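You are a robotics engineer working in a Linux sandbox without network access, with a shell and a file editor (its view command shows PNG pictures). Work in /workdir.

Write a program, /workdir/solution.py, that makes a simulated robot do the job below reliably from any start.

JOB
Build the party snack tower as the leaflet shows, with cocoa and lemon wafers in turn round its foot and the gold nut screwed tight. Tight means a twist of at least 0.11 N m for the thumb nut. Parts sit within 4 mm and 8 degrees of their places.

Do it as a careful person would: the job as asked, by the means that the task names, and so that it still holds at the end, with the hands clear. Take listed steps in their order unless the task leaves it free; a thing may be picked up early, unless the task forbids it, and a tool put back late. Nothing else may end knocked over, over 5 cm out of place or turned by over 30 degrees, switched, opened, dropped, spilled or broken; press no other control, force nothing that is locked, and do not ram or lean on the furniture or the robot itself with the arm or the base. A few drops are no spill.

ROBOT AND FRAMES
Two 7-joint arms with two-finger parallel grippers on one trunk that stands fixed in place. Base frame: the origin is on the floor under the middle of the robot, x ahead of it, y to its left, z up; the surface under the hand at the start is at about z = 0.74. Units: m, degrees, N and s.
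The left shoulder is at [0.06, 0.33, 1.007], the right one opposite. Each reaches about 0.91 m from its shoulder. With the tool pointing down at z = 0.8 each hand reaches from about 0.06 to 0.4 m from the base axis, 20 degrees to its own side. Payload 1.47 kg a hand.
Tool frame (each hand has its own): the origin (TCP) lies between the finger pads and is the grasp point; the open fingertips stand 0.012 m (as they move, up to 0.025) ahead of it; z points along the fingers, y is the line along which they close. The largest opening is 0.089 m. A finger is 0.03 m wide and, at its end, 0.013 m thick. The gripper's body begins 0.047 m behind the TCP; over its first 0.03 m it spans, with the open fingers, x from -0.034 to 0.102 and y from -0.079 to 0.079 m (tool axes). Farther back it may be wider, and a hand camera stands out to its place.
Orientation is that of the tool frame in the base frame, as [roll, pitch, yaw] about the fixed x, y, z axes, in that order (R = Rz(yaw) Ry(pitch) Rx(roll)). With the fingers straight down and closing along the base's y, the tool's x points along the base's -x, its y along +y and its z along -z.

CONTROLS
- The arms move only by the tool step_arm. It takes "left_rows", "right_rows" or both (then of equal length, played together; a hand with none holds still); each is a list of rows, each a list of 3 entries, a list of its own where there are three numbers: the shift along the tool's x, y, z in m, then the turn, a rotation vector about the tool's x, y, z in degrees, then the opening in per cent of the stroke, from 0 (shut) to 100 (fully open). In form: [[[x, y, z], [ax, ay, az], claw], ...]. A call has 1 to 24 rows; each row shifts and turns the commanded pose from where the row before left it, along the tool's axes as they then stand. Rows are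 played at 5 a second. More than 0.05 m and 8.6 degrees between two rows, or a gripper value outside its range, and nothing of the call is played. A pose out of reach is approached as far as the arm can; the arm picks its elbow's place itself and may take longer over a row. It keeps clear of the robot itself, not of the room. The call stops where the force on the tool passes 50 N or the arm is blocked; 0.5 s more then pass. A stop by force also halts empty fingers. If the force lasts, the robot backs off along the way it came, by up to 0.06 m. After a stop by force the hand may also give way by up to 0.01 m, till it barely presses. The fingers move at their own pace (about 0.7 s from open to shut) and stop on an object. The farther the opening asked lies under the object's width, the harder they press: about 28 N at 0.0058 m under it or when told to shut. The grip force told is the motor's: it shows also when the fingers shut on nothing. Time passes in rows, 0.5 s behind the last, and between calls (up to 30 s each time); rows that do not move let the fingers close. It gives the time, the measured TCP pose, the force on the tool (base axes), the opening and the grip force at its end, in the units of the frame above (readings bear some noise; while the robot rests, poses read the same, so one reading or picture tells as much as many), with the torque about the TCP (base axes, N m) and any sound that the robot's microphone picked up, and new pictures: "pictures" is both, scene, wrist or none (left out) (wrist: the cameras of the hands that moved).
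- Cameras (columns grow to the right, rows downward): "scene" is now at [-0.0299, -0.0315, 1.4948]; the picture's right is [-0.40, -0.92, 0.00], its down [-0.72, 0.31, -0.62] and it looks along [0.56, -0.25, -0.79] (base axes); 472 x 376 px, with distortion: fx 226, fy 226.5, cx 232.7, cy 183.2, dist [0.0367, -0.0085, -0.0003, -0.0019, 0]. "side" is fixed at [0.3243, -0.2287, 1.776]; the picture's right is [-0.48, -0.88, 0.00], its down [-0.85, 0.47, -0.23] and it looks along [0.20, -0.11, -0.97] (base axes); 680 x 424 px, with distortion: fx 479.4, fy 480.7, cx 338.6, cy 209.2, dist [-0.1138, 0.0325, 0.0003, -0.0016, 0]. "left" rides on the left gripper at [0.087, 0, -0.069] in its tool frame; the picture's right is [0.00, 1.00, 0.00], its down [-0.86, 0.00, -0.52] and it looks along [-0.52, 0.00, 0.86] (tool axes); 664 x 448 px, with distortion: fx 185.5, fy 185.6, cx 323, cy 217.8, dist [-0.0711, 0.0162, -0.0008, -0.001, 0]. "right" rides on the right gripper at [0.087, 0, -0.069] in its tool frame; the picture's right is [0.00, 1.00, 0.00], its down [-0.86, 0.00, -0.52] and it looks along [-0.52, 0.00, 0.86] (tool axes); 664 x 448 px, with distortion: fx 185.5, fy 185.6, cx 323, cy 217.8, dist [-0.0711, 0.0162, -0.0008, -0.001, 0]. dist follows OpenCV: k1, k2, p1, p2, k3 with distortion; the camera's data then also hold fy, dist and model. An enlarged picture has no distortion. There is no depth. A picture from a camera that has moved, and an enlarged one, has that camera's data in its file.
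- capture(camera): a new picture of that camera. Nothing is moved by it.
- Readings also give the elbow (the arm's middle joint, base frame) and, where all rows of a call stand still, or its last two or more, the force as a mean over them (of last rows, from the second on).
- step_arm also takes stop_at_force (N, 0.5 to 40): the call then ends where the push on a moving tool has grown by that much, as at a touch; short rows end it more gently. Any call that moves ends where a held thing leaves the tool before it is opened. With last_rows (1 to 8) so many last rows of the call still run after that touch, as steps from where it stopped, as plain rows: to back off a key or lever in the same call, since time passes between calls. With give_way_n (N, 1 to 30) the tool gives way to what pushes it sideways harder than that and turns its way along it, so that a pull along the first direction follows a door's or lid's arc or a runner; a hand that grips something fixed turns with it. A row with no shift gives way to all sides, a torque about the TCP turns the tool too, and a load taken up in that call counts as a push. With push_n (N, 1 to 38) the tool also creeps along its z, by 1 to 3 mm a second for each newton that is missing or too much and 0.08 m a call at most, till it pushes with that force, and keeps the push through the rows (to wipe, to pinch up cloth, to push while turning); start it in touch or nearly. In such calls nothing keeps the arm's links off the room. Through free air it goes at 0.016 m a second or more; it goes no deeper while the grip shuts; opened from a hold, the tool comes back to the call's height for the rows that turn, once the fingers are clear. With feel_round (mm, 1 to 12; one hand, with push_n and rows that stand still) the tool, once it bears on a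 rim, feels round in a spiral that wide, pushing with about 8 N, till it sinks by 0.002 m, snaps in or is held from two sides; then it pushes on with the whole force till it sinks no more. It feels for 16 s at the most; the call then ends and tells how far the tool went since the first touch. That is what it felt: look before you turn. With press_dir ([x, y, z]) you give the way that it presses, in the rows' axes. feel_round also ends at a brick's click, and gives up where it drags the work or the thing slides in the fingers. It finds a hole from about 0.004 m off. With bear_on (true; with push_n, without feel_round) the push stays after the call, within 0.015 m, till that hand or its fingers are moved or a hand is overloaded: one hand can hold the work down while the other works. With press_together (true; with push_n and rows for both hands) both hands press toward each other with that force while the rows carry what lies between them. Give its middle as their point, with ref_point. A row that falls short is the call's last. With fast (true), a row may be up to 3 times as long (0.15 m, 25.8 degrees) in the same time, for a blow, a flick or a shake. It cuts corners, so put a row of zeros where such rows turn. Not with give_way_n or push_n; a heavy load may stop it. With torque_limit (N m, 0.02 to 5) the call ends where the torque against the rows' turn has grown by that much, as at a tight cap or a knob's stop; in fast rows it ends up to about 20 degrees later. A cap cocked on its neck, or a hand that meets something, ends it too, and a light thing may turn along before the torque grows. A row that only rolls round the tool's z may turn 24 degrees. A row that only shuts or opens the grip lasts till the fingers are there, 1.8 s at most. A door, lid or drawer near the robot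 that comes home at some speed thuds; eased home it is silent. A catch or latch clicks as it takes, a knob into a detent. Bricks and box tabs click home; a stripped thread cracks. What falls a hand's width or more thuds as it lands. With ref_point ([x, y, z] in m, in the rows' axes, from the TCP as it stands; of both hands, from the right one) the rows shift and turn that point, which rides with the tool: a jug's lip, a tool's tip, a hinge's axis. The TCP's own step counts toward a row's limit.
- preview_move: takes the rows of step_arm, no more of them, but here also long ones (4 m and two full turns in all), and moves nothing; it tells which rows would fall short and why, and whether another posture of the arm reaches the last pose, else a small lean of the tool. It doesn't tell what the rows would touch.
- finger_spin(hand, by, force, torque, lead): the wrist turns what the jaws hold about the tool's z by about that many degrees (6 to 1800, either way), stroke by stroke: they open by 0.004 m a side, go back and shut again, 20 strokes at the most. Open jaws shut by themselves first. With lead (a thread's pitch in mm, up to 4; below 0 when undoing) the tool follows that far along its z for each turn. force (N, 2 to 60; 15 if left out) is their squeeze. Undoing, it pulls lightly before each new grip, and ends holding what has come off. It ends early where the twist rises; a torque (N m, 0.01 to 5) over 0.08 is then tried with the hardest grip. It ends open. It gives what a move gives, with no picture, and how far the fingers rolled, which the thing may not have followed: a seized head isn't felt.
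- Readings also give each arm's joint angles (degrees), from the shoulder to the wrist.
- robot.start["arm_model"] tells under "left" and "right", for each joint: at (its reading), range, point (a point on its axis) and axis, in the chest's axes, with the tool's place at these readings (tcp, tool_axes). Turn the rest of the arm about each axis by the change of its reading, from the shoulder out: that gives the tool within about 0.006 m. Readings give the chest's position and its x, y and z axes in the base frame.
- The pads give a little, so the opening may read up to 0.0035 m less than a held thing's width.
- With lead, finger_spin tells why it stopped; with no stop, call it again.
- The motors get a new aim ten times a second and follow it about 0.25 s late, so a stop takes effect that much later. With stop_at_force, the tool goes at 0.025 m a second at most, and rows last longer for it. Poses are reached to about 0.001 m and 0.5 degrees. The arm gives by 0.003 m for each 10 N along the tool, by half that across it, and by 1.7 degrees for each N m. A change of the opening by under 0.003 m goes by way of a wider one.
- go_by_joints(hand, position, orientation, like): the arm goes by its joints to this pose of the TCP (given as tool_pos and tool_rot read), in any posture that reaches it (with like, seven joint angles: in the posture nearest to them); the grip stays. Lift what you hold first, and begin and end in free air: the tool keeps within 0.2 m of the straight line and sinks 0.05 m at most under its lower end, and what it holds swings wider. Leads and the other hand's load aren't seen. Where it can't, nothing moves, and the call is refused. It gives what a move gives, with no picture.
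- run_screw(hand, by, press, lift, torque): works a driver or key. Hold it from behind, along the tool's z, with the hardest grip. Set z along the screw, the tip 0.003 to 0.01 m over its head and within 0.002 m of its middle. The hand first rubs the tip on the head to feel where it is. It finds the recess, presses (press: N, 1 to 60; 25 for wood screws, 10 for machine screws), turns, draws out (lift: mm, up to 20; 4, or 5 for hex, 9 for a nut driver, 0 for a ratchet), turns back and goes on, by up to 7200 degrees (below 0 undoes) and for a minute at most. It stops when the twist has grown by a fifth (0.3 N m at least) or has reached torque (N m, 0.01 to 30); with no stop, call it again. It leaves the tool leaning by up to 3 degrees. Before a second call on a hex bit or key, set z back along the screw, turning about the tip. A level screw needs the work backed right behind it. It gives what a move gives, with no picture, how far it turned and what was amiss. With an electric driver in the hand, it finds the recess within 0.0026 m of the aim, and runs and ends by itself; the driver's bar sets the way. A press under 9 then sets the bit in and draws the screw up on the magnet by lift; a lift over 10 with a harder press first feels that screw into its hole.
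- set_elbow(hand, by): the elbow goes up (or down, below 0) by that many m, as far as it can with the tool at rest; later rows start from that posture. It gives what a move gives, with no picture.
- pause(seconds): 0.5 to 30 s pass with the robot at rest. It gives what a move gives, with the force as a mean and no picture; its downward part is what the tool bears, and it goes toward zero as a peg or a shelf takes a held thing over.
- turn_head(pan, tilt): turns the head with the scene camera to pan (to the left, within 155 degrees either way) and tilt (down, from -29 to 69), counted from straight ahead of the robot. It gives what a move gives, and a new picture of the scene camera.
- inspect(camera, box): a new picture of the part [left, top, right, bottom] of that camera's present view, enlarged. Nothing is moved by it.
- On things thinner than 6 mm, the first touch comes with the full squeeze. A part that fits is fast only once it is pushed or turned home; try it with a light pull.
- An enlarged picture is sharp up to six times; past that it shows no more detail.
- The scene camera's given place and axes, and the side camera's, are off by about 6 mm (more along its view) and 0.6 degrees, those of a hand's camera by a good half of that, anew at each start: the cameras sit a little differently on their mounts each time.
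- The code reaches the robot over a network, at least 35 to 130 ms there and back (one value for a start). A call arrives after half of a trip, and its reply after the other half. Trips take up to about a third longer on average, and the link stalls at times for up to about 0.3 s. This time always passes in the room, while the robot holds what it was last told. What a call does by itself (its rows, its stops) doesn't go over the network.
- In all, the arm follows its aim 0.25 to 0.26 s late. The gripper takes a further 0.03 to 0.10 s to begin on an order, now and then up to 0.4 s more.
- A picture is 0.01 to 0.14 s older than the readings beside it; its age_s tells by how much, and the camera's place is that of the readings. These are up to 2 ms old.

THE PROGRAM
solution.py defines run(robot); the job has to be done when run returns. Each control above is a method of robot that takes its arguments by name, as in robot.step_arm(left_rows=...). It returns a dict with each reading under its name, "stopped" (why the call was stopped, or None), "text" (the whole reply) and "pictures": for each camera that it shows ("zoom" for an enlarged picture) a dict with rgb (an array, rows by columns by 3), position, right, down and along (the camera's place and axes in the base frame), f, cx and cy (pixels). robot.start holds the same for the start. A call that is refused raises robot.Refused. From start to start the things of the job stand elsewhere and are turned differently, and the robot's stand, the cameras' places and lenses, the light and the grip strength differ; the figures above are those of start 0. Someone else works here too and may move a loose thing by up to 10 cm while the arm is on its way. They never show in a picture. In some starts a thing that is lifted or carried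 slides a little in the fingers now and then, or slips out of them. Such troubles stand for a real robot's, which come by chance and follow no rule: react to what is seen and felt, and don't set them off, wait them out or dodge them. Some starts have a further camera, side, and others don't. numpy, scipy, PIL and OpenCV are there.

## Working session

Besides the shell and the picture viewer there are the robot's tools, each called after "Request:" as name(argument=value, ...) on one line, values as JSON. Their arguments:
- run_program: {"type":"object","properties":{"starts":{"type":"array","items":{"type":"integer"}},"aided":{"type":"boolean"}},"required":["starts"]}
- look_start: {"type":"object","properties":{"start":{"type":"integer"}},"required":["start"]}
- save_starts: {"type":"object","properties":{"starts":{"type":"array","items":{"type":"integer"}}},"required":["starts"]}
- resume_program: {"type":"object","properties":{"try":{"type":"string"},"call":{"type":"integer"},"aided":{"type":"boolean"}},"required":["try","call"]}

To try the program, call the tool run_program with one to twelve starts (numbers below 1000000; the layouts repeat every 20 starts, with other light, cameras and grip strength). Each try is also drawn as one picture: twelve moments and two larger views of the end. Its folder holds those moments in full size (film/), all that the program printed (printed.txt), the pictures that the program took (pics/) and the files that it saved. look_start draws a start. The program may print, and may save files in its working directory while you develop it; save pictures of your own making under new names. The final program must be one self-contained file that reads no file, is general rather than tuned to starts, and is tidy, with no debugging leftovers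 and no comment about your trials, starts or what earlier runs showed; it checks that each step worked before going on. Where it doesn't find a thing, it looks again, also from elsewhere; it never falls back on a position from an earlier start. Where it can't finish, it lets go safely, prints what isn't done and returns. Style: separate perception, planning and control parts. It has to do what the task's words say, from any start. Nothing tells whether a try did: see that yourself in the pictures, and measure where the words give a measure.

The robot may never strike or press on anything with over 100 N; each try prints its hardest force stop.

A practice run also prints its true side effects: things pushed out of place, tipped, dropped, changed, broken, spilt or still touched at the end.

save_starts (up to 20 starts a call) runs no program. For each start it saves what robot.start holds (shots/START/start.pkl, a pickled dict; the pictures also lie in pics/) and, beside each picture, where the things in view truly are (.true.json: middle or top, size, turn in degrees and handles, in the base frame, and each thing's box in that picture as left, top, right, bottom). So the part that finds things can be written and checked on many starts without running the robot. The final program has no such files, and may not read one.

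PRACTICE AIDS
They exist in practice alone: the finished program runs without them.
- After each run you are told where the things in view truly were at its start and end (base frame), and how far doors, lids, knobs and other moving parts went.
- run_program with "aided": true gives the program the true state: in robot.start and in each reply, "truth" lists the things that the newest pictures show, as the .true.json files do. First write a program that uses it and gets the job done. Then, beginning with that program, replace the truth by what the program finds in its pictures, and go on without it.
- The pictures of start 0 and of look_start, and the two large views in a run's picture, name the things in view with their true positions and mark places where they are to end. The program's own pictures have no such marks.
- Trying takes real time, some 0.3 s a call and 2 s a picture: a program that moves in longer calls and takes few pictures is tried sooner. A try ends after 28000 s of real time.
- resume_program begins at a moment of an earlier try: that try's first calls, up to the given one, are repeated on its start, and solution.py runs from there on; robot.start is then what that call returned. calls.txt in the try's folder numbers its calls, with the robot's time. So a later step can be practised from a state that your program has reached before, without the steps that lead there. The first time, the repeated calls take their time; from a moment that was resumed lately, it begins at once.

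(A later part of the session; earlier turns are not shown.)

```bash
cd /workdir; cat src/a_geometry.py src/b_shapes.py
```

```text
"""Builds the party snack tower with a two-armed robot.

The file has five parts: geometry and part models, perception, planning, control and the job itself.
Poses are 4 x 4 matrices in the robot's base frame; lengths are in metres and angles in degrees.
"""
import collections
import contextlib
import functools
import itertools

import cv2
import numpy as np
from scipy.optimize import least_squares
from scipy.spatial.transform import Rotation
from scipy.stats import qmc

# ======================================================================================================
# Geometry
# ======================================================================================================

X, Y, Z = np.eye(3)


def unit(vectors):
    return vectors / np.maximum(np.linalg.norm(vectors, axis=-1, keepdims=True), 1e-12)


def shift(x=0.0, y=0.0, z=0.0):
    pose = np.eye(4)
    pose[:3, 3] = x, y, z
    return pose


def turn(axis, degrees=1.0):
    pose = np.eye(4)
    pose[:3, :3] = Rotation.from_rotvec(np.radians(degrees) * np.asarray(axis, float)).as_matrix()
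    return pose


def pose_of(position, axes):
    """The pose at a position whose axes are nearest to the given columns."""
    pose = shift(*position)
    pose[:3, :3] = Rotation.from_matrix(axes).as_matrix()
    return pose


def inverse(pose):
    return np.linalg.inv(pose)


def raised(pose, height):
    return shift(0, 0, height) @ pose


def carry(pose, points):
    """Maps points by one pose or by a stack of poses."""
    return points @ np.swapaxes(pose[..., :3, :3], -1, -2) + pose[..., None, :3, 3]


def twists(steps):
    """Poses for rows of [shift, rotation vector in radians]."""
    steps = np.atleast_2d(steps)
    poses = np.tile(np.eye(4), (len(steps), 1, 1))
    poses[:, :3, :3] = Rotation.from_rotvec(steps[:, 3:]).as_matrix()
    poses[:, :3, 3] = steps[:, :3]
    return poses


def rotation_between(first, second):
    """Rotation vector in degrees, in the first pose's axes, that turns it into the second."""
    return np.degrees(Rotation.from_matrix(first[:3, :3].T @ second[:3, :3]).as_rotvec())


def distance(first, second):
    return float(np.linalg.norm(first[:3, 3] - second[:3, 3]))


def blend(first, second, share):
    pose = first @ turn(rotation_between(first, second), share)
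    pose[:3, 3] = first[:3, 3] + share * (second[:3, 3] - first[:3, 3])
    return pose


def heading(pose):
    return np.degrees(np.arctan2(pose[1, 0], pose[0, 0]))


def tilt(pose):
    return np.degrees(np.arccos(np.clip(pose[..., 2, 2], -1, 1)))


def pointing_down(yaw=0.0, pitch=0.0):
    """Tool orientation with the fingers down; at yaw 0 the hand camera is on the robot's side."""
    return turn(Z, yaw) @ turn(Y, 180 + pitch)


def polygon(radius, corners=36, centre=(0.0, 0.0), phase=0.0):
    angles = np.radians(phase) + np.arange(corners) * 2 * np.pi / corners
    return np.asarray(centre) + radius * np.c_[np.cos(angles), np.sin(angles)]


def hexagon(across_flats):
    return polygon(across_flats / np.sqrt(3), 6)


def rectangle(length, width, centre=(0.0, 0.0), angle=0.0):
    corners = np.array([[1, -1], [1, 1], [-1, 1], [-1, -1]]) * [length / 2, width / 2] + centre
    return corners @ turn(Z, angle)[:2, :2].T


# ======================================================================================================
# Models of the parts and of the hand
# ======================================================================================================

def along_loop(corners, spacing):
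    """Evenly spread points on a closed outline, and the outline's direction at each."""
    sides = np.roll(corners, -1, 0) - corners
    counts = np.maximum(1, np.round(np.linalg.norm(sides, axis=1) / spacing)).astype(int)
    index = np.repeat(np.arange(len(corners)), counts)
    share = np.concatenate([(np.arange(count) + 0.5) / count for count in counts])
    return corners[index] + share[:, None] * sides[index], unit(sides)[index]


class Solid:
    """A convex block between a lower and an upper outline. A hollow one is cut out of the others."""

    def __init__(self, outline, bottom, top, upper=None, hollow=False, pose=np.eye(4), drawn=True):
        upper = outline if upper is None else upper
        self.lower = carry(pose, np.c_[outline, np.full(len(outline), bottom)])
        self.upper = carry(pose, np.c_[upper, np.full(len(outline), top)])
        self.corners = np.r_[self.lower, self.upper]
        self.sign, self.drawn = -1 if hollow else 1, drawn
        self.walls = unit(np.cross(np.roll(self.lower, -1, 0) - self.lower, self.upper - self.lower))
        self.normals = np.r_[self.walls, [-pose[:3, 2], pose[:3, 2]]]
        self.offsets = (self.normals * np.r_[self.lower, self.lower[:1], self.upper[:1]]).sum(1)

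    def edges(self, spacing=0.004):
        """Rows of point, direction and two wall normals; an edge with normals shows only as an outline."""
        rows = []
        for loop in (self.lower, self.upper):
            if len(loop) > 12:
                points, directions = loop, unit(np.roll(loop, -1, 0) - np.roll(loop, 1, 0))
            else:
                points, directions = along_loop(loop, spacing)
            rows.append(np.c_[points, directions, np.zeros((len(points), 6))])
        rise = self.upper - self.lower
        count = int(np.linalg.norm(rise[0]) / (1.25 * spacing))
        smooth = np.c_[self.walls, np.roll(self.walls, 1, 0)] * (len(rise) > 6)
        rows += [np.c_[self.lower + (k + 0.5) / count * rise, unit(rise), smooth] for k in range(count)]
        return np.vstack(rows)

    def skin(self, spacing):
        """Points that cover the surface."""
        def shares(first, second):
            return np.linspace(0, 1, 2 + int(np.linalg.norm(second - first, axis=-1).max() / spacing))
        loops = [self.lower + share * (self.upper - self.lower) for share in shares(self.lower, self.upper)]
        for cap in (self.lower, self.upper):
            loops += [cap + share * (cap.mean(0) - cap) for share in shares(cap, cap.mean(0))[1:-1]]
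        return np.vstack([np.r_[loop, along_loop(loop, spacing)[0]] for loop in loops])


class Shape:
    """What a kind of thing looks like, how it can lie on the table and under which turns it stays the same."""

    def __init__(self, name, solids, colours=None, symmetry=1, rests=(), outline=None):
        self.name, self.solids, self.colours, self.symmetry = name, solids, colours, symmetry
        self.normals = np.vstack([solid.normals for solid in solids]).astype(np.float32)
        self.offsets = np.concatenate([solid.offsets for solid in solids]).astype(np.float32)
        self.firsts = np.cumsum([0] + [len(solid.offsets) for solid in solids[:-1]])
        self.signs = np.array([solid.sign for solid in solids])
        self.corners = np.vstack([solid.corners for solid in solids])
        self.middle = (self.corners.min(0) + self.corners.max(0)) / 2
        self.radius = np.linalg.norm(self.corners - self.middle, axis=1).max()
        self.height = self.corners[:, 2].max()
        edges = np.vstack([solid.edges() for solid in solids if solid.drawn] + ([] if outline is None else [outline]))
        self.edges = edges[np.unique(edges[:, :3].round(5), axis=0, return_index=True)[1]]
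        self.rests = [np.eye(4)] + [self.laid_down(turn(axis, angle)) for axis, angle in rests]

    def laid_down(self, rotation):
        middle = carry(rotation, self.middle[None])[0]
        return shift(-middle[0], -middle[1], -carry(rotation, self.corners)[:, 2].min()) @ rotation

    def tumbles(self):
        """The different ways to lean on something low, or to lie on top of it."""
        poses = [self.laid_down(turn(axis, angle) @ rest)
                 for rest in self.rests for axis in (X, Y) for angle in (-38, -14, 14, 38)]
        poses += [raised(rest, 0.021) for rest in self.rests]
        heights = np.percentile(carry(np.array(poses), self.corners)[..., 2], (0, 25, 50, 75, 100), axis=1).T
        return [pose for index, pose in enumerate(poses)
                if (np.abs(heights[:index] - heights[index]).max(1) > 0.003).all()]

    def contains(self, points, slack=0.0):
        outside = np.maximum.reduceat(points.astype(np.float32) @ self.normals.T - self.offsets, self.firsts, 1)
        return (outside < slack * self.signs) @ self.signs > 0

    def thickness(self, eye, points):
        """How much of the shape lies between the eye and each of the points."""
        rays = (points - eye).astype(np.float32)
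        slopes = rays @ self.normals.T
        crossings = (self.offsets - self.normals @ eye.astype(np.float32)) / np.where(slopes == 0, 1e-12, slopes)
        enter = np.maximum.reduceat(np.where(slopes < 0, crossings, 0), self.firsts, 1).clip(0, 1)
        leave = np.minimum.reduceat(np.where(slopes >= 0, crossings, 1), self.firsts, 1).clip(0, 1)
        return np.maximum(leave - enter, 0) @ self.signs * np.linalg.norm(rays, axis=1)

    def core(self):
        """Points spread through the inside."""
        points = np.random.default_rng(0).uniform(self.corners.min(0), self.corners.max(0), (4000, 3))
        return points[self.contains(points)][:120]

    def cloud(self):
        """Points that cover the outside closely."""
        points = np.vstack([solid.skin(0.0022) for solid in self.solids if solid.sign > 0])
        points = points[np.unique((points / 0.001).round(), axis=0, return_index=True)[1]]
        return points[self.contains(points, 0.0002)].astype(np.float32)

    def spins(self, most=24):
        count = min(self.symmetry, most)
        return np.array([turn(Z, 360 * k / count) for k in range(count)])


def recess(outline, mouth, floor, top, chamfer):
    return [Solid(outline, floor, top - chamfer, hollow=True), Solid(outline, top - chamfer, top, mouth, hollow=True)]


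def ring_of_six(radius, height):
    return [turn(Z, 90 + 60 * k) @ shift(radius, 0, height) for k in range(6)]


POCKETS = [pocket @ turn(Z, 90) for pocket in ring_of_six(0.0539, 0.012)]
HOLES = ring_of_six(0.0418, 0.005)
POST_SHOULDER = 0.1355
ROUND = 360
THREAD_PITCH = 1.25  # millimetres
GOLD = {"yellow": 1, "gold": 1, "copper": 1}


def base_shape():
    solids = [Solid(polygon(0.0852, 48), 0, 0.012), Solid(polygon(0.0727, 48), 0.012, 0.034)]
    solids += recess(hexagon(0.0246), hexagon(0.0286), 0.012, 0.034, 0.002)
    for angle in range(90, 450, 60):
        pocket, mouth = (rectangle(0.0215 + extra, 0.0414 + extra, (0.0539, 0), angle) for extra in (0, 0.004))
        solids += recess(pocket, mouth, 0.012, 0.034, 0.002)
    return Shape("base", solids, {"white": 1, "card": 1, "pink": 1}, 6)


def tier_shape():
    solids = [Solid(polygon(0.0636, 48), 0, 0.005), Solid(polygon(0.0577, 48), 0.005, 0.0175),
              Solid(polygon(0.016, 24), 0.0175, 0.0255), Solid(hexagon(0.0168), 0, 0.0255, hollow=True)]
    for hole in HOLES:
        solids += recess(polygon(0.0105, 16, hole[:2, 3]), polygon(0.0123, 16, hole[:2, 3]), 0.005, 0.0175, 0.0018)
    return Shape("upper tier", solids, {"white": 1, "card": 0.4}, 6)


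def star_shape():
    points = polygon(0.0238, 5, (0, 0.062), 90)
    notches = polygon(0.0119, 5, (0, 0.062), 126)
    standing = turn(X, 90)
    solids = [Solid(np.array([(0, 0.062), notches[k - 1], points[k], notches[k]]), -0.0038, 0.0038, pose=standing,
                    drawn=False) for k in range(5)]
    outline = Solid(np.stack([points, notches], 1).reshape(-1, 2), -0.0038, 0.0038, pose=standing).edges(0.003)
    solids.append(Solid(polygon(0.0038, 16), 0, 0.05))
    return Shape("star", solids, {"red": 1}, 2, [(X, 90), (Y, 74.8), (Y, 144)], outline)


def collar_shape(name, inner, height):
    solids = [Solid(polygon(inner + 0.002, 72), 0, height), Solid(polygon(inner, 72), 0, height, hollow=True)]
    return Shape(name, solids, GOLD, ROUND)


def wafer_shape(name, colours):
    return Shape(name, [Solid(rectangle(0.0392, 0.0192), 0, 0.0912)], colours, 2, [(X, 90), (Y, 90)])


BASE, TIER, STAR = base_shape(), tier_shape(), star_shape()
POST = Shape("post", [Solid(hexagon(0.024), 0, POST_SHOULDER), Solid(hexagon(0.0159), POST_SHOULDER, 0.1585),
                      Solid(polygon(0.0039, 16), 0.1585, 0.1735)], {"wood": 1, "brown": 1}, 6, [(X, 90)])
COCOA = wafer_shape("cocoa wafer", {"cocoa": 1, "brown": 0.5, "card": 0.4, "white": 0.3})
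LEMON = wafer_shape("lemon wafer", {"yellow": 1, "gold": 0.5, "card": 0.4, "white": 0.3})
LARGE_COLLAR, SMALL_COLLAR = collar_shape("large collar", 0.0743, 0.034), collar_shape("small collar", 0.0594, 0.03)
COLLARS = (LARGE_COLLAR, SMALL_COLLAR)
ROLL = Shape("mint roll", [Solid(polygon(0.0098, 24), 0.0023, 0.0658),
                           Solid(polygon(0.0098, 24), 0, 0.0023, drawn=False),
                           Solid(polygon(0.0098, 24), 0.0658, 0.069, polygon(0.0095, 24))],
             {"blue": 1, "white": 0.7, "card": 0.3}, ROUND, [(X, 90)])
NUT = Shape("nut", [Solid(polygon(0.0107, 24), 0, 0.015), Solid(polygon(0.0144, 24), 0.015, 0.035),
                    *recess(polygon(0.0043, 16), polygon(0.0055, 16), 0, 0.035, 0.0012)],
            GOLD, ROUND, [(X, 90), (X, 180)])
HOLDER = Shape("holder", [Solid(rectangle(0.11, 0.048), 0, 0.0233)], {"brown": 1, "cocoa": 0.7, "wood": 0.3}, 2)
SEATS_IN_HOLDER = {POST: shift(-0.03, 0, 0.0045), STAR: shift(0.035, 0, 0.0045)}
STAR.rests[0] = shift(0, 0, 0.0045)  # it stands only in the holder
# Points at which the print on a wrapper is pale, and darker when the part is turned end for end.
WAFER_BAND = np.array([(-side * x, side * 0.00945, z) for side in (1, -1) for x in (0.014, 0.016)
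                       for z in np.linspace(0.005, 0.055, 20)])
PALE_PRINT = {COCOA: WAFER_BAND, LEMON: WAFER_BAND,
              ROLL: np.array([(*point, z) for point in polygon(0.00963, 24) for z in np.linspace(0.016, 0.025, 7)])}


def fingertip(opening):
    """How far the fingertips stand ahead of the tool's origin."""
    return np.sqrt(0.055 ** 2 - (opening / 2 - 0.009) ** 2) - 0.0299


def block(x, y, z, upper_y=None):
    """A box given by its spans; its span in y may be another at the upper end."""
    def outline(span):
        return rectangle(x[1] - x[0], abs(span[1] - span[0]), (np.mean(x), np.mean(span)))
    return Solid(outline(y), *z, outline(upper_y or y))


@functools.lru_cache(None)
def hand_model(millimetres):
    """For an opening: the shape that hides things from the hand camera, and points that cover the whole hand."""
    half, tip = millimetres / 2000, fingertip(millimetres / 1000)
    fingers, limbs, knuckles = [], [], []
    for side in (1, -1):
        def span(inner, outer):
            return side * (half + inner), side * (half + outer)
        fingers += [block((-0.015, 0.015), span(0, 0.007), (tip - 0.04, tip)),
                    block((-0.009, 0.009), span(0.007, 0.013), (tip - 0.04, tip - 0.007)),
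                    block((-0.009, 0.009), span(0, 0.031), (tip - 0.06, tip - 0.04), span(0, 0.014))]
        limbs += [block((-0.013, 0.013), (side * 0.008, side * 0.03), (-0.066, tip - 0.042), span(0, 0.016)),
                  block((-0.009, 0.009), span(0, 0.031), (tip - 0.068, tip - 0.06)),
                  block((-0.007, 0.007), (side * 0.05, side * 0.087), (-0.09, -0.045), (side * 0.061, side * 0.075))]
        knuckles += [block((-0.009, 0.009), span(0.02, 0.036), (tip - 0.068, tip - 0.045))]
    palm = Solid(rectangle(0.068, 0.1), -0.08, -0.045, rectangle(0.042, 0.092))
    fittings = [block((-0.056, -0.033), (-0.016, 0.016), (-0.126, -0.08)),
                block((0.075, 0.111), (-0.015, 0.015), (-0.104, -0.063)),
                block((0.037, 0.085), (-0.005, 0.005), (-0.135, -0.095)),
                block((-0.0375, 0.0375), (-0.05, 0.05), (-0.15, -0.08))]
    wrist = Solid(polygon(0.058, 12), -0.3, -0.15)
    skin = [solid.skin(0.006) for solid in fingers]
    skin += [solid.skin(0.012) for solid in limbs + knuckles + [palm] + fittings]
    return Shape("hand", fingers + limbs + [palm]), np.vstack(skin + [wrist.skin(0.03)]).astype(np.float32)


class Part:
    """One thing on the table, in the hand or on the tower."""

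    def __init__(self, shape, pose):
        self.shape, self.pose = shape, pose

    @property
    def middle(self):
        return carry(self.pose, self.shape.middle[None])[0]

    def thickness(self, eye, points):
        back = inverse(self.pose)
        return self.shape.thickness(carry(back, eye[None])[0], carry(back, points))


class Slot:
    """A part's place in the base's frame.

    The part is held `over` that place for a last look, meets a close fit `depth` above it, and may be let go once
    it is within `play` of it.
    """

    def __init__(self, shape, pose, over, depth, play, on_post=True):
        self.shape, self.pose, self.on_post = shape, pose, on_post
        self.over, self.depth, self.play = over, depth, play


def leaflet_steps():
    """The leaflet's steps in their order; the slots of one step may be filled in any order."""
    tier = shift(0, 0, 0.012 + POST_SHOULDER)
    return [[Slot(POST, shift(0, 0, 0.012), 0.04, 0.022, 0.01)],
            [Slot(wafer, pose, 0.04, 0.022, 0.01, on_post=False) for wafer, pose in zip((COCOA, LEMON) * 3, POCKETS)],
            [Slot(LARGE_COLLAR, shift(0, 0, 0.012), 0.086, 0.022, 0.012, on_post=False)],
            [Slot(TIER, tier, 0.052, 0.023, 0.01)],
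            [Slot(NUT, shift(0, 0, 0.173), 0.03, 0.012, 0.0098)],
            [Slot(ROLL, tier @ hole, 0.03, 0.0125, 0.006) for hole in HOLES],
            [Slot(SMALL_COLLAR, tier @ shift(0, 0, 0.005), 0.063, 0.0125, 0.004)],
            [Slot(STAR, shift(0, 0, 0.1917), 0.035, 0.0163, 0.004)]]
```

```bash
cd /workdir; sed -n 1,330p src/c_perception.py
```

```text
# ======================================================================================================
# Perception
# ======================================================================================================

# Colours as log(red / green), log(blue / green) and log(green), each less that of the table's wood.
PALETTE = {
    "wood": [(-0.06, 0.06, 0.22), (0, 0, 0), (0.02, -0.02, -0.25), (0.04, -0.06, -0.5), (0.02, -0.15, -0.05)],
    "white": [(-0.22, 0.32, 0.6), (-0.22, 0.31, 0.35), (-0.22, 0.31, 0.1), (-0.21, 0.3, -0.3)],
    "card": [(-0.14, 0.22, 0.4), (-0.14, 0.22, 0.15)],
    "pink": [(0.42, 0.49, -0.48), (0.25, 0.42, -0.26), (0.42, 0.45, -1.2)],
    "red": [(1.0, 0.24, -1.05), (0.65, 0.15, -0.7), (0.9, 0.2, -1.6)],
    "brown": [(0.06, 0.08, -0.43), (0.12, 0, -0.7)],
    "cocoa": [(0.04, 0.23, -0.46), (0.18, 0.02, -0.95), (0.08, 0.2, -0.9), (0.2, 0.08, -1.3)],
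    "yellow": [(-0.05, -0.6, 0.27), (-0.03, -0.55, -0.1), (-0.1, -0.35, 0.55), (-0.02, -1.0, 0.1)],
    "gold": [(0.14, -0.55, -0.4), (0.2, -1.04, -0.45), (0.2, -0.7, -0.9)],
    "copper": [(0.6, -0.6, -0.9), (0.45, -0.3, -0.7), (0.6, -0.4, -1.3)],
    "blue": [(-0.38, 0.64, -0.82), (-0.28, 0.5, -0.45), (-0.38, 0.64, -1.4), (-0.5, 0.62, -0.2)],
    "black": [(-0.2, 0.3, -1.0), (-0.2, 0.3, -1.6)],
}
OPPONENTS = np.array([[1, -1, 0], [0, -1, 1], [0, 1, 0]], np.float32)
# How far a fit may shift (m) and turn (radians) a part from where it was expected.
ON_TABLE = np.array([0.008, 0.008, 0, 0, 0, 0.2])
UNDER_TOWER = np.array([0.008, 0.008, 0.001, 0, 0, 0.12])
ON_POST = np.array([0, 0, 0.0005, 0.035, 0.035, 0.06])
SUNK = np.array([0, 0.0015, 0.0015, 0.01, 0, 0.02])
SHIFTED = np.array([0.004, 0.0015, 0.0015, 0.01, 0.012, 0.02])
SWUNG = np.array([0.004, 0.0015, 0.004, 0.02, 0.12, 0.02])
PINCHED = np.array([0.002, 0.001, 0.002, 0.05, 0.05, 0.07])
TWISTED = np.array([0.001, 0.001, 0.001, 0.01, 0.01, 0.2])
UNSETTLED = np.array([0.004, 0.004, 0.004, 0.1, 0.1, 0.1])
PROPPED = np.array([0.007, 0.007, 0.005, 0.2, 0.2, 0.2])
# Parts that the fingers do not square up, and how they may sit in them.
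WOBBLES = {LARGE_COLLAR: PINCHED, SMALL_COLLAR: PINCHED, TIER: TWISTED}
RESTARTS = [shift(*offset) @ turn(Z, yaw) for offset in [(0, 0), *polygon(0.013, 4)] for yaw in (0, -28, 28)]
# Agreement above which a fit is beyond doubt, shows a new part, confirms a known one, and below which that is gone.
CLEAR, FOUND, SURE, GONE = 0.58, 0.47, 0.38, 0.27
SOUGHT = (TIER, LARGE_COLLAR, SMALL_COLLAR, LEMON, COCOA, ROLL, NUT, HOLDER, STAR, POST)
DRAWS = np.r_[np.zeros((1, 6)), qmc.Sobol(6, seed=0).random(1024) * 2 - 1]


class Camera:
    """How a hand camera really sits on its mount, and the colour in which it shows the table."""

    def __init__(self):
        self.correction, self.wood = np.eye(4), None


def camera_pose(picture):
    return pose_of(picture["position"], np.c_[picture["right"], picture["down"], picture["along"]])


class View:
    """One picture of a hand camera, with the hand and its load as they stood in it."""

    def __init__(self, picture, camera, hand):
        self.camera, self.hand, self.load = camera, hand, []
        self.mount = camera_pose(picture)
        self.focal, self.centre = picture["f"], np.array([picture["cx"], picture["cy"]]) - 0.5
        self.size = np.array(picture["rgb"].shape[1::-1])
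        self.image = cv2.GaussianBlur(picture["rgb"].astype(np.float32), (0, 0), 0.7) + 8
        self.colours = cv2.transform(np.log(self.image), OPPONENTS)
        if camera.wood is None:
            sample = self.colours[::4, ::4].reshape(-1, 3)
            warmth = sample[:, 0] - sample[:, 1]
            camera.wood = np.median(sample[np.abs(warmth - np.percentile(warmth, 72)) < 0.18], 0)

    @property
    def pose(self):
        return self.mount @ self.camera.correction

    def labels(self):
        """For each pixel, the number of the nearest colour of the palette."""
        weights = np.array([3, 2, 0.7], np.float32)
        shades = np.vstack(list(PALETTE.values())).astype(np.float32) * weights
        numbers = np.repeat(np.arange(len(PALETTE)), [len(entry) for entry in PALETTE.values()]).astype(np.uint8)
        pixels = ((self.colours - self.camera.wood) * weights).reshape(-1, 3)
        return numbers[(2 * pixels @ shades.T - (shades ** 2).sum(1)).argmax(1)].reshape(self.colours.shape[:2])

    def tint(self, colours):
        return np.array([colours.get(name, 0) for name in PALETTE], np.float32)[self.labels]

    def likeness(self, shape, known):
        """For each pixel, how much it looks like the shape while none of the known parts accounts for it.

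        The post has the table's colour; it is told by its sharp edges.
        """
        covered = np.zeros(self.labels.shape, np.float32)
        for part in known:
            pixels = self.project(carry(part.pose, part.shape.cloud))
            columns, rows = pixels[((pixels > 0) & (pixels < self.size)).all(1)].astype(int).T
            covered[rows, columns] = 1
        if shape is not POST:
            return self.tint(shape.colours) * (1 - cv2.dilate(covered, np.ones((3, 3))))
        wooden = cv2.erode(self.tint(shape.colours) * (1 - covered), np.ones((7, 7)))
        fine, coarse = (cv2.GaussianBlur(self.colours[..., 2], (0, 0), blur) for blur in (0.7, 1.6))
        sharpness = np.abs(fine - coarse)
        seams = np.clip((sharpness - 3 * np.median(sharpness)) / 0.008, 0, 1) * wooden
        return cv2.morphologyEx(cv2.blur(seams, (3, 3)), cv2.MORPH_CLOSE, np.ones((13, 13)))

    def project(self, points):
        pose = self.pose
        local = (points - pose[:3, 3]) @ pose[:3, :3]
        return self.focal * local[:, :2] / np.maximum(local[:, 2:], 1e-3) + self.centre

    def shows(self, points, blockers):
        """Which of the points lie in the picture and behind neither the hand nor one of the blockers."""
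        pixels, eye = self.project(points), self.pose[:3, 3]
        inside = ((pixels > 4) & (pixels < self.size - 5)).all(1)
        return unhidden(eye, points, [self.hand] + self.load + blockers, inside)

    def flatten(self, image, chart, height):
        """The image as it falls on a level plane over the chart."""
        lens = np.array([[self.focal, 0, self.centre[0]], [0, self.focal, self.centre[1]], [0, 0, 1]])
        plane = np.array([[0, chart.cell, chart.low[0]], [chart.cell, 0, chart.low[1]], [0, 0, height], [0, 0, 1]])
        return cv2.warpPerspective(image, lens @ inverse(self.pose)[:3] @ plane, chart.size[::-1],
                                   flags=cv2.INTER_LINEAR | cv2.WARP_INVERSE_MAP)


def unhidden(eye, points, blockers, wanted):
    rays, wanted = unit(points - eye), wanted.copy()
    for part in blockers:
        towards = part.middle - eye
        near = np.flatnonzero(wanted & (towards @ towards - (rays @ towards) ** 2 < part.shape.radius ** 2))
        if len(near):
            wanted[near] = part.thickness(eye, points[near]) < 0.0004
    return wanted


def facing_edges(part, eye):
    """Points on the part's edges and outlines as seen from the eye, and their directions."""
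    edges = part.shape.edges
    sight = carry(inverse(part.pose), eye[None]) - edges[:, :3]
    edges = edges[(sight * edges[:, 6:9]).sum(1) * (sight * edges[:, 9:]).sum(1) <= 0]
    return carry(part.pose, edges[:, :3]), edges[:, 3:6] @ part.pose[:3, :3].T


class Trace:
    """The edges that a view should show of a part, and the contrast that it does show across each."""
    STEP = 0.5

    def __init__(self, part, view, others):
        points, directions = facing_edges(part, view.pose[:3, 3])
        shown = view.shows(points, [part] + others)
        self.view, self.points = view, points[shown]
        self.pixels = view.project(self.points)
        self.along = unit(view.project(self.points + 1e-4 * directions[shown]) - self.pixels)
        self.across = self.along[:, ::-1] * [1, -1]
        self.slopes = np.stack([((view.project(self.points + 1e-5 * axis) - self.pixels) * self.across).sum(1)
                                for axis in (X, Y, Z)], 1) / 1e-5
        self.grain = max(1.0, 0.0005 * view.focal / np.linalg.norm(part.middle - view.pose[:3, 3]))

    def jacobian(self, frame):
        """Pixels by which each edge moves for a twist of the part in the given frame."""
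        return np.c_[self.slopes @ frame[:3, :3], np.cross(self.points - frame[:3, 3], self.slopes) @ frame[:3, :3]]

    def ridges(self, reach):
        """Offsets across the edges, how clearly an edge shows at each, and the finer place of that edge."""
        offsets = np.arange(-reach - 1.5, reach + 1.6, self.STEP)
        spots = self.pixels[:, None] + offsets[:, None] * self.across[:, None]
        profile = sum(cv2.remap(self.view.image, (spots + side * self.along[:, None]).astype(np.float32), None,
                                cv2.INTER_LINEAR, borderMode=cv2.BORDER_REPLICATE) for side in (-1.5, 0, 1.5))
        steps = cv2.transform((profile[:, 4:] - profile[:, :-4]) / profile.mean(1, keepdims=True), OPPONENTS)
        contrast = np.sqrt(steps ** 2 @ np.ones(3, np.float32))
        before, here, after = contrast[:, :-2], contrast[:, 1:-1], contrast[:, 2:]
        clarity = ((here >= before) & (here > after)) * here ** 2 / (here ** 2 + 0.06 ** 2)
        finer = 0.5 * self.STEP * (before - after) / np.minimum(before - 2 * here + after, -1e-6)
        return offsets[3:-3], clarity.astype(np.float32), finer

    def nearest(self, reach):
        """Offset and clarity of the best edge near each expected one; the reach widens in close views."""
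        reach = round(2 * reach * self.grain) / 2
        offsets, clarity, finer = self.ridges(reach)
        rows, best = np.arange(len(clarity)), (clarity * np.exp(-(offsets / reach) ** 2)).argmax(1)
        return offsets[best] + finer[rows, best].clip(-0.5, 0.5), clarity[rows, best]


def traces(parts, views, others):
    found = [Trace(part, view, [other for other in parts + others if other is not part])
             for part in parts for view in views]
    return [trace for trace in found if len(trace.points) >= 4]


def best_draw(found, frame, spread):
    """Of many twists within the spread, the one that lays the most edges on edges of the pictures."""
    draws, total = DRAWS * spread, 0
    for trace in found:
        moves = (trace.jacobian(frame) @ draws.T).astype(np.float32)
        reach = int(np.clip(np.abs(moves).max(), 4, 45))
        offsets, clarity, _ = trace.ridges(reach)
        blur = max(0.7, moves.std() / 5) / Trace.STEP
        sharp, wide = (cv2.GaussianBlur(clarity, (0, 1), scale * blur) * 2.5 * blur for scale in (1, 3))
        columns = ((moves + reach) / Trace.STEP + 0.5).clip(0, len(offsets) - 1).astype(np.int32)
        total = total + np.take_along_axis(np.minimum(sharp, 1) - np.minimum(wide, 1), columns, 1).sum(0)
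    return draws[np.argmax(total - 0.04 * total.max() * DRAWS ** 2 @ (spread > 0))]


def best_step(found, frame, spread, moved, reach):
    """The twist that best closes the gaps to the nearest edges, with outliers weighed down."""
    slopes = np.vstack([trace.jacobian(frame) for trace in found]) * spread
    gaps, clarity = (np.concatenate(column) for column in zip(*[trace.nearest(reach) for trace in found]))
    step, prior = np.zeros(6), 6.0
    for _ in range(8):
        weights = clarity / (1 + ((slopes @ step - gaps) / (0.25 * reach)) ** 2)
        step = np.linalg.solve(slopes.T @ (slopes * weights[:, None]) + prior * np.eye(6),
                               slopes.T @ (weights * gaps) - prior * moved / np.maximum(spread, 1e-9))
    return step * spread


def align(parts, views, others, spread, frame=None):
    """Moves the parts as one, within the spread (m and radians in the frame), until their edges match the views."""
    frame = shift(*parts[0].middle) if frame is None else frame
    moved = np.zeros(6)
    for share, reach in ((1, 0), (0.35, 0), (0, 3), (0, 2)):
        found = traces(parts, views, others)
        if not found:
            return
        step = best_step(found, frame, spread, moved, reach) if reach else best_draw(found, frame, share * spread)
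        moved += step * (spread > 0)
        motion = frame @ twists(step)[0] @ inverse(frame)
        frame = motion @ frame
        for part in parts:
            part.pose = motion @ part.pose


def edge_matches(part, views, others):
    """For each point on the edges that the views should show of the part, how well they do, from 0 to 1."""
    matches = [np.zeros(0)]
    for trace in traces([part], views, others):
        gaps, clarity = trace.nearest(2)
        matches.append(clarity * np.exp(-(gaps / trace.grain) ** 2))
    return np.concatenate(matches)


def evidence(part, views, others):
    """The matches of the part's edges, weighed down where the views do not show its colours."""
    others = [other for other in others if other is not part]
    core, tints = carry(part.pose, part.shape.core), [[0.5]]
    for view in views:
        columns, rows = view.project(core[view.shows(core, others)]).round().astype(int).T
        tints.append(np.array([part.shape.colours.get(name, 0) for name in PALETTE])[view.labels[rows, columns]])
    return edge_matches(part, views, others) * min(1, np.concatenate(tints).mean() / 0.5)


def agreement(part, views, others):
    """How well the views show the part at its pose, from 0 to 1; None if they cannot tell."""
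    matches = evidence(part, views, others)
    return float(matches.mean()) if len(matches) >= 25 else None


def calibrate(camera, base, views, others):
    """Finds how the camera sits on its mount from views of the base, and the base's pose with it."""
    for spread in (np.array([0.012, 0.012, 0.006, 0, 0, 0.1]), np.array([0.002, 0.002, 0.002, 0.01, 0.01, 0.02])):
        matches = []
        for view in views:
            seen = Part(BASE, base.pose)
            align([seen], [view], others, spread)
            if (agreement(seen, [view], others) or 0) > SURE:
                trace = Trace(seen, view, others)
                gaps, clarity = trace.nearest(2)
                matches.append((view, carry(inverse(seen.pose), trace.points), trace.across,
                                trace.pixels + gaps[:, None] * trace.across, clarity / np.hypot(1, 2 * gaps)))
        start = base.pose

        def misfit(values):
            camera.correction = twists(values[:6])[0]
            base.pose = shift(*values[6:9]) @ start @ turn(Z, np.degrees(values[9]))
            errors = [((view.project(carry(base.pose, points)) - pixels) * across).sum(1) * weights
                      for view, points, across, pixels, weights in matches]
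            return np.concatenate(errors + [values / np.array([0.002] * 3 + [0.004] * 3 + [0.02] * 3 + [0.2])])
        misfit(least_squares(misfit, np.zeros(10), x_scale=1e-3, max_nfev=20).x)


class Chart:
    """A grid over a piece of the table; rows run along x and columns along y."""

    def __init__(self, low, high, cell):
        self.low, self.cell = np.array(low, float), cell
        self.size = tuple(int(count) for count in (np.array(high) - self.low) / cell)

    def index(self, points):
        cells = ((points[..., :2] - self.low.astype(points.dtype)) / self.cell + 0.5).astype(np.int32)
        return cells[..., 0].clip(0, self.size[0] - 1), cells[..., 1].clip(0, self.size[1] - 1)

    def place(self, row, column):
        return self.low + self.cell * np.array([row, column])


def votes(views, images, chart, heights):
    """For each height, the mean of what the views' images hold on the lines of sight through each cell."""
    sums = np.zeros((len(heights), *chart.size, 2), np.float32)
    for view, image in zip(views, images):
        image = cv2.blur(np.dstack([image, 1 - view.tint({"black": 1})]), (2, 2))
        sums += [view.flatten(image, chart, height) for height in heights]
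    return sums[..., 0] / (sums[..., 1] + 0.3)


def colour_votes(views, colour, chart, height):
    return votes(views, [view.tint({colour: 1}) for view in views], chart, [height])[0]


def peaks(score, count):
    """The cells of the highest peaks."""
    rows, columns = np.nonzero((score == cv2.dilate(score, np.ones((9, 9)))) & (score > 0.25))
    return sorted(zip(rows, columns), key=lambda cell: -score[cell])[:count]


def candidates(shape, rest, views, likenesses, chart, table, field, count):
    """Poses on the field at which the views look like the shape within it, but neither beside nor above it."""
    heights = carry(rest, shape.corners)[:, 2]
    levels = heights.min() + np.ptp(heights) * np.array([0.3, 0.6, 0.92])
    maps = votes(views, likenesses, chart, table + np.r_[levels, heights.max() + 0.025])
    half = int(shape.radius / chart.cell) + 4
    cells = np.stack(np.mgrid[-half:half + 1, -half:half + 1], -1).reshape(-1, 2) * chart.cell
    period = 360 / shape.symmetry if tilt(rest) % 180 < 1 else 360
    yaws, scores = np.arange(0, period, min(15, 0.6 / shape.radius)), []
    for yaw in yaws:
        score = 0
        for level, shares in zip(levels, maps):
            points = carry(inverse(turn(Z, yaw) @ rest), np.c_[cells, np.full(len(cells), level)])
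            inside = shape.contains(points, chart.cell / 3).reshape(2 * half + 1, -1).astype(np.float32)
            around = cv2.dilate(inside, np.ones((7, 7))) - inside
            inside, around = inside / max(inside.sum(), 1), around / max(around.sum(), 1)
            score = score + cv2.filter2D(shares, -1, inside - 0.7 * around)
        scores.append(score - 0.5 * cv2.filter2D(maps[3], -1, inside))
    which = np.argmax(scores, 0)
    return [shift(*chart.place(*cell), table) @ turn(Z, yaws[which[cell]]) @ rest
            for cell in peaks(np.max(scores, 0) * field, count)]
```

```bash
cd /workdir; sed -n 331,620p src/c_perception.py
```

```text
def pink_rings(views, chart, table):
    """Poses at which the views show the pink flange of the base."""
    radii = np.hypot(*np.mgrid[-40:41, -40:41]) * chart.cell
    flange, around = (radii > 0.076) & (radii < 0.085), (radii > 0.09) & (radii < 0.1)
    shares = colour_votes(views, "pink", chart, table + 0.012)
    score = cv2.filter2D(shares, -1, flange / flange.sum() - around / around.sum())
    return [shift(*chart.place(*cell), table) for cell in peaks(score, 1)]


def overlap(first, second):
    """Whether two parts would fill the same space."""
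    return any(one.shape.contains(carry(inverse(one.pose) @ other.pose, other.shape.core)).mean() > 0.15
               for one, other in ((first, second), (second, first)))


def closest_views(views, point, count=4):
    """The views that have the point in the picture, the nearest first."""
    having = [view for view in views if view.shows(point[None], [])[0]]
    return sorted(having, key=lambda view: np.linalg.norm(view.pose[:3, 3] - point))[:count]


def fit_from(shape, pose, views, known, spread):
    part = Part(shape, pose)
    align([part], views, known, spread)
    return agreement(part, views, known) or 0, part


def best_of(fits):
    return max(fits, key=lambda fit: fit[0])


def fit_guesses(shape, poses, views, known, spread=ON_TABLE):
    """Fits the shape from each guessed pose; gives (agreement, part), the best first."""
    guesses = [Part(shape, pose) for pose in poses]
    fits = [fit_from(shape, guess.pose, closest_views(views, guess.middle), known, spread)
            for guess in guesses if not any(overlap(guess, other) for other in known)]
    return sorted(fits, key=lambda fit: -fit[0])


def polish(fit, views, known, spread=ON_TABLE):
    """Fits a part anew from poses round about, for as long as that makes a doubtful fit better.

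    The sides of the holder and of a lying post match even where their ends do not, so these are always in doubt.
    The post is also tried end for end.
    """
    shape = fit[1].shape
    lying_post = shape is POST and tilt(fit[1].pose) > 45
    flips = [np.eye(4), shift(0, 0, POST_SHOULDER) @ turn(X, 180)] if lying_post else [np.eye(4)]
    for _ in range(3):
        score, part = fit
        if score < GONE / 1.3 or (score > CLEAR and not lying_post and shape is not HOLDER):
            break
        near, frame = closest_views(views, part.middle), shift(*part.middle) @ turn(Z, heading(part.pose))
        poses = [frame @ restart @ inverse(frame) @ part.pose @ flip for restart in RESTARTS for flip in flips]
        fit = best_of([fit] + [fit_from(shape, pose, near, known, spread) for pose in poses])
        if fit[0] < score + 0.02:
            break
    return fit


def read_print(part, views, others):
    """Turns the pose of a toppled snack end for end if the print on its wrapper runs the other way."""
    def paleness(pose):
        points, shades = carry(pose, PALE_PRINT[part.shape]), [[100]]
        for view in closest_views(views, part.middle):
            columns, rows = view.project(points[view.shows(points, [part] + others)]).round().astype(int).T
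            shades.append(view.image[rows, columns].min(1))
        return np.concatenate(shades).mean()
    if part.shape in PALE_PRINT and 40 < tilt(part.pose) < 140:
        part.pose = max((part.pose, part.pose @ shift(0, 0, part.shape.height) @ turn(X, 180)), key=paleness)


def distinct(fits):
    """The fits from the best down, without those that a better one overlaps."""
    kept = []
    for score, part in sorted(fits, key=lambda fit: -fit[0]):
        if not any(overlap(part, other) for _, other in kept):
            kept.append((score, part))
    return kept


class Tower:
    """The base and the slots filled so far. The post has play in its socket, and all that it bears leans with it."""

    def __init__(self, pose):
        self.pose, self.lean, self.filled = pose, np.eye(4), []

    def place_of(self, slot):
        return self.pose @ (self.lean if slot.on_post else np.eye(4)) @ slot.pose

    def group(self, on_post):
        parts = [Part(slot.shape, self.place_of(slot)) for slot in self.filled if slot.on_post == on_post]
        return parts if on_post else [Part(BASE, self.pose)] + parts

    @property
    def parts(self):
        return self.group(False) + self.group(True)

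    @property
    def top(self):
        return max(part.pose[2, 3] + part.shape.height for part in self.parts)

    def follow(self, views, others):
        """Fits the tower to the views from where it was last seen; tells how well they show it."""
        foot, crown = self.group(False), self.group(True)
        align(foot + crown, views, others, UNDER_TOWER, self.pose)
        self.pose = foot[0].pose
        if crown:
            align(crown, views, others + foot, ON_POST, crown[0].pose)
            self.lean = inverse(self.pose) @ crown[0].pose @ inverse(self.filled[0].pose)
        return self.agreement(views, others)

    def agreement(self, views, others):
        parts = self.parts
        matches = np.concatenate([evidence(part, views, parts + others) for part in parts])
        return matches.sum() / max(len(matches), 60)

    def search(self, views, chart, table, others):
        """Finds the tower anywhere on the chart; tells whether it did."""
        before = self.pose
        for ring in pink_rings(views, chart, table):
            near, fits = closest_views(views, ring[:3, 3], 3), []
            for yaw in range(-24, 25, 12):
                self.pose = ring @ turn(Z, heading(before) + yaw)
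                fits.append((self.follow(near, others), self.pose))
            found = best_of(fits)[1]
            fits = []
            for spin in BASE.spins() if self.filled else [np.eye(4)]:
                self.pose, self.lean = found @ spin, np.eye(4)
                fits.append((self.agreement(near, others) + 0.01 * np.trace(spin), self.pose))
            self.pose = best_of(fits)[1]
            if self.follow(near, others) > SURE:
                return True
        self.pose, self.lean = before, np.eye(4)
        return False


class Scene:
    """What is known of the table: the tower, the loose parts, the bare wood and what stands behind it all."""

    def __init__(self):
        self.chart, self.table = Chart((0.05, -1.0), (1.1, 0.4), 0.003), 0.74
        self.tower, self.loose, self.first_views = Tower(np.eye(4)), [], []
        self.bare, self.backdrop = np.zeros(self.chart.size, bool), np.full(self.chart.size, POST.height, np.float32)

    def parts(self, but=None):
        return self.tower.parts + [part for part in self.loose if part is not but]

    def having(self, shape):
        return [part for part in self.loose if part.shape is shape]

    def follow_tower(self, views):
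        self.tower.pose[2, 3] = self.table
        return (self.tower.follow(views, self.loose) > SURE
                or self.tower.search(views, self.chart, self.table, self.loose))

    def follow(self, part, views):
        """Fits a loose part to the views from where it was last seen; tells how well they show it, if they can."""
        near, others = closest_views(views, part.middle), self.parts(but=part)
        trial = Part(part.shape, part.pose)
        turnable = part.shape.symmetry < ROUND or 20 < tilt(part.pose) < 160
        align([trial], near, others, 0.5 * ON_TABLE * [1, 1, 1, 1, 1, turnable])
        score = agreement(trial, near, others)
        if score is not None:
            score, trial = polish((score, trial), near, others)
            if score > FOUND:
                part.pose = trial.pose
        return score

    def check(self, parts, views):
        """Fits the parts to the views and forgets those that are gone; tells whether all are still there."""
        scores = [self.follow(part, views) for part in parts]
        gone = [part for part, score in zip(parts, scores) if score is not None and score < GONE]
        self.forget(gone)
        return not gone

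    def examine(self, slot, views):
        """The part that the views show in or on the slot, if any, and whether it sits as it should."""
        place = self.tower.place_of(slot)
        others = [part for part in self.parts() if part.shape is not slot.shape or distance(part.pose, place) > 0.01]
        poses = [place @ shift(0, 0, share * slot.depth) for share in (0, 0.5, 1)]
        if slot.shape in COLLARS:
            angle = np.degrees(slot.depth / slot.shape.radius / 2)
            poses += [poses[1] @ spin @ turn(X, angle) for spin in BASE.spins()]
        fits = fit_guesses(slot.shape, poses, views, others, UNSETTLED)
        if not fits or fits[0][0] < SURE:
            return None, False
        error = inverse(place) @ fits[0][1].pose
        aside = np.linalg.norm(carry(error, slot.shape.middle[None])[0] - slot.shape.middle)
        return fits[0][1], bool(aside < 0.0035 and tilt(error) < (2.5 if slot.shape in COLLARS else 6))

    def likely_poses(self, shape, rests, views, count):
        """Poses in any of the rests at which the views look like the shape."""
        likenesses = [view.likeness(shape, self.parts()) for view in views]
        field = (self.backdrop < 0.04) & np.logical_or.accumulate(self.bare.sum(1) > 15)[:, None]
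        return [pose for rest in rests
                for pose in candidates(shape, rest, views, likenesses, self.chart, self.table, field, count)]

    def holder_poses(self, shape, views):
        """The poses in which the shape may stand in the holder, or for the holder itself, under a standing star."""
        if shape is HOLDER:
            return [star @ spin @ inverse(SEATS_IN_HOLDER[STAR])
                    for star in self.likely_poses(STAR, STAR.rests[:1], views, 2) for spin in STAR.spins()]
        if shape not in SEATS_IN_HOLDER:
            return []
        return [holder.pose @ spin @ SEATS_IN_HOLDER[shape] @ turn(Z, yaw) for holder in self.having(HOLDER)
                for spin in HOLDER.spins() for yaw in range(0, 360 // shape.symmetry, 20)]

    def plausible(self, score, part, views):
        """Whether a new part is well in sight and has room; one that is not upright must not have shown at first."""
        near, known = closest_views(views, part.middle), self.parts()
        if len(near) < 2 or len(edge_matches(part, near, known)) < 60 or any(overlap(part, other) for other in known):
            return False
        before = agreement(part, closest_views(self.first_views, part.middle), []) or 0
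        return tilt(part.pose) < 5 or before < 0.7 * score

    def seek(self, shape, count, views, fallen, least):
        """Fits of new parts of the shape: standing, or if they may have fallen, also lying or propped up."""
        known, fits, seats = self.parts(), [], self.holder_poses(shape, views)
        standing = 0 if seats and shape is not HOLDER else 1
        stages = [(shape.rests[:standing], seats, ON_TABLE, 1.0), (shape.rests[standing:], [], ON_TABLE, 1.0),
                  (shape.tumbles, [], PROPPED, 0.92)]
        for rests, places, spread, belief in stages if fallen and shape is not HOLDER else stages[:1]:
            poses = places + self.likely_poses(shape, rests, views, count + 4)
            guesses = [fit for fit in fit_guesses(shape, poses, views, known, spread) if self.plausible(*fit, views)]
            for guess in distinct(guesses)[:count + 2]:
                score, part = polish(guess, views, known, spread)
                if belief * score > least and self.plausible(score, part, views):
                    fits = distinct(fits + [(belief * score, part)])[:count]
                if sum(score > CLEAR for score, _ in fits) == count:
                    return fits
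        return fits

    def missing(self, wanted):
        return [shape for shape in SOUGHT if len(self.having(shape)) < wanted.count(shape)]

    def take_stock(self, views, wanted, fallen=False, least=FOUND):
        """Checks the known parts and seeks the missing ones of the wanted shapes; gives the doubtful finds."""
        self.check(list(self.loose), views)
        doubtful = []
        for shape in self.missing(wanted):
            fits = self.seek(shape, wanted.count(shape) - len(self.having(shape)), views, fallen, least)
            for _, part in fits:
                read_print(part, views, self.parts())
                self.loose.append(part)
            doubtful += [part for score, part in fits if score < CLEAR or 0.01 < tilt(part.pose) % 90 < 89.99]
        return doubtful

    def forget(self, parts):
        self.loose = [part for part in self.loose if part not in parts]

    def map_table(self, views):
        """Marks the bare wood, and the heights of the leaning leaflets and of the wall behind the table."""
        self.first_views = views
        wood, white = (colour_votes(views, colour, self.chart, self.table) for colour in ("wood", "white"))
        self.bare = cv2.morphologyEx(np.uint8(wood > 0.45), cv2.MORPH_OPEN, np.ones((3, 3))) > 0
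        xs = self.chart.low[0] + self.chart.cell * np.arange(self.chart.size[0])
        paper = np.uint8(white > 0.55) * (xs > self.tower.pose[0, 3] + 0.1)[:, None]
        paper = cv2.morphologyEx(cv2.dilate(paper, np.ones((1, 7))), cv2.MORPH_OPEN, np.ones((5, 65)))
        paper[np.flatnonzero(self.bare.sum(1) > 15).max():] = 0
        covered = paper.any(0)
        front = np.percentile(xs[paper.argmax(0)[covered]], 15) if covered.any() else np.inf
        self.backdrop = np.outer(np.clip(2.1 * (xs - front), 0, 0.36), covered)
        self.backdrop[np.flatnonzero(self.bare.sum(1) > 15).max() + 3:] = 1.0


def follow_load(load, view, others):
    """Fits a part in the fingers to the view; it may have slid down, or less likely aside or round, since last seen."""
    tool, fits = view.hand.pose, []
    pads = pose_of(carry(tool, 0.018 * Z[None])[0], np.c_[np.cross(tool[:3, 1], Z), tool[:3, 1], Z])
    changes = [(drop, 0, SUNK, 0.92 if drop else 1) for drop in np.arange(0, 0.025, 0.003)]
    changes += [(0, 0, SHIFTED, 0.85)]
    changes += [(drop, swing, SWUNG, 0.6) for drop in (0, 0.007) for swing in (0, -12, 12, -26, 26)]
    count = max(len(edge_matches(Part(load.shape, tool @ load.pose), [view], others)), 20)
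    for drop, swing, spread, belief in changes:
        part = Part(load.shape, raised(pads @ turn(Y, swing) @ inverse(pads) @ tool @ load.pose, -drop))
        for share in (1, 0.3) if load.shape in WOBBLES else (0,):
            align([part], [view], others, np.maximum(spread, share * WOBBLES.get(load.shape, 0)), pads)
        matches = edge_matches(part, [view], others)
        score = matches.sum() / max(len(matches), count)
        doubt = np.abs(part.pose - tool @ load.pose)[:3, 3] @ [3.0, 3.0, 1.2]
        fits.append((belief * (score - GONE) - doubt, score, part))
    _, score, part = best_of(fits)
    if score > SURE:
        load.pose = inverse(tool) @ part.pose
    view.load = [Part(load.shape, tool @ load.pose)]
    return score
```

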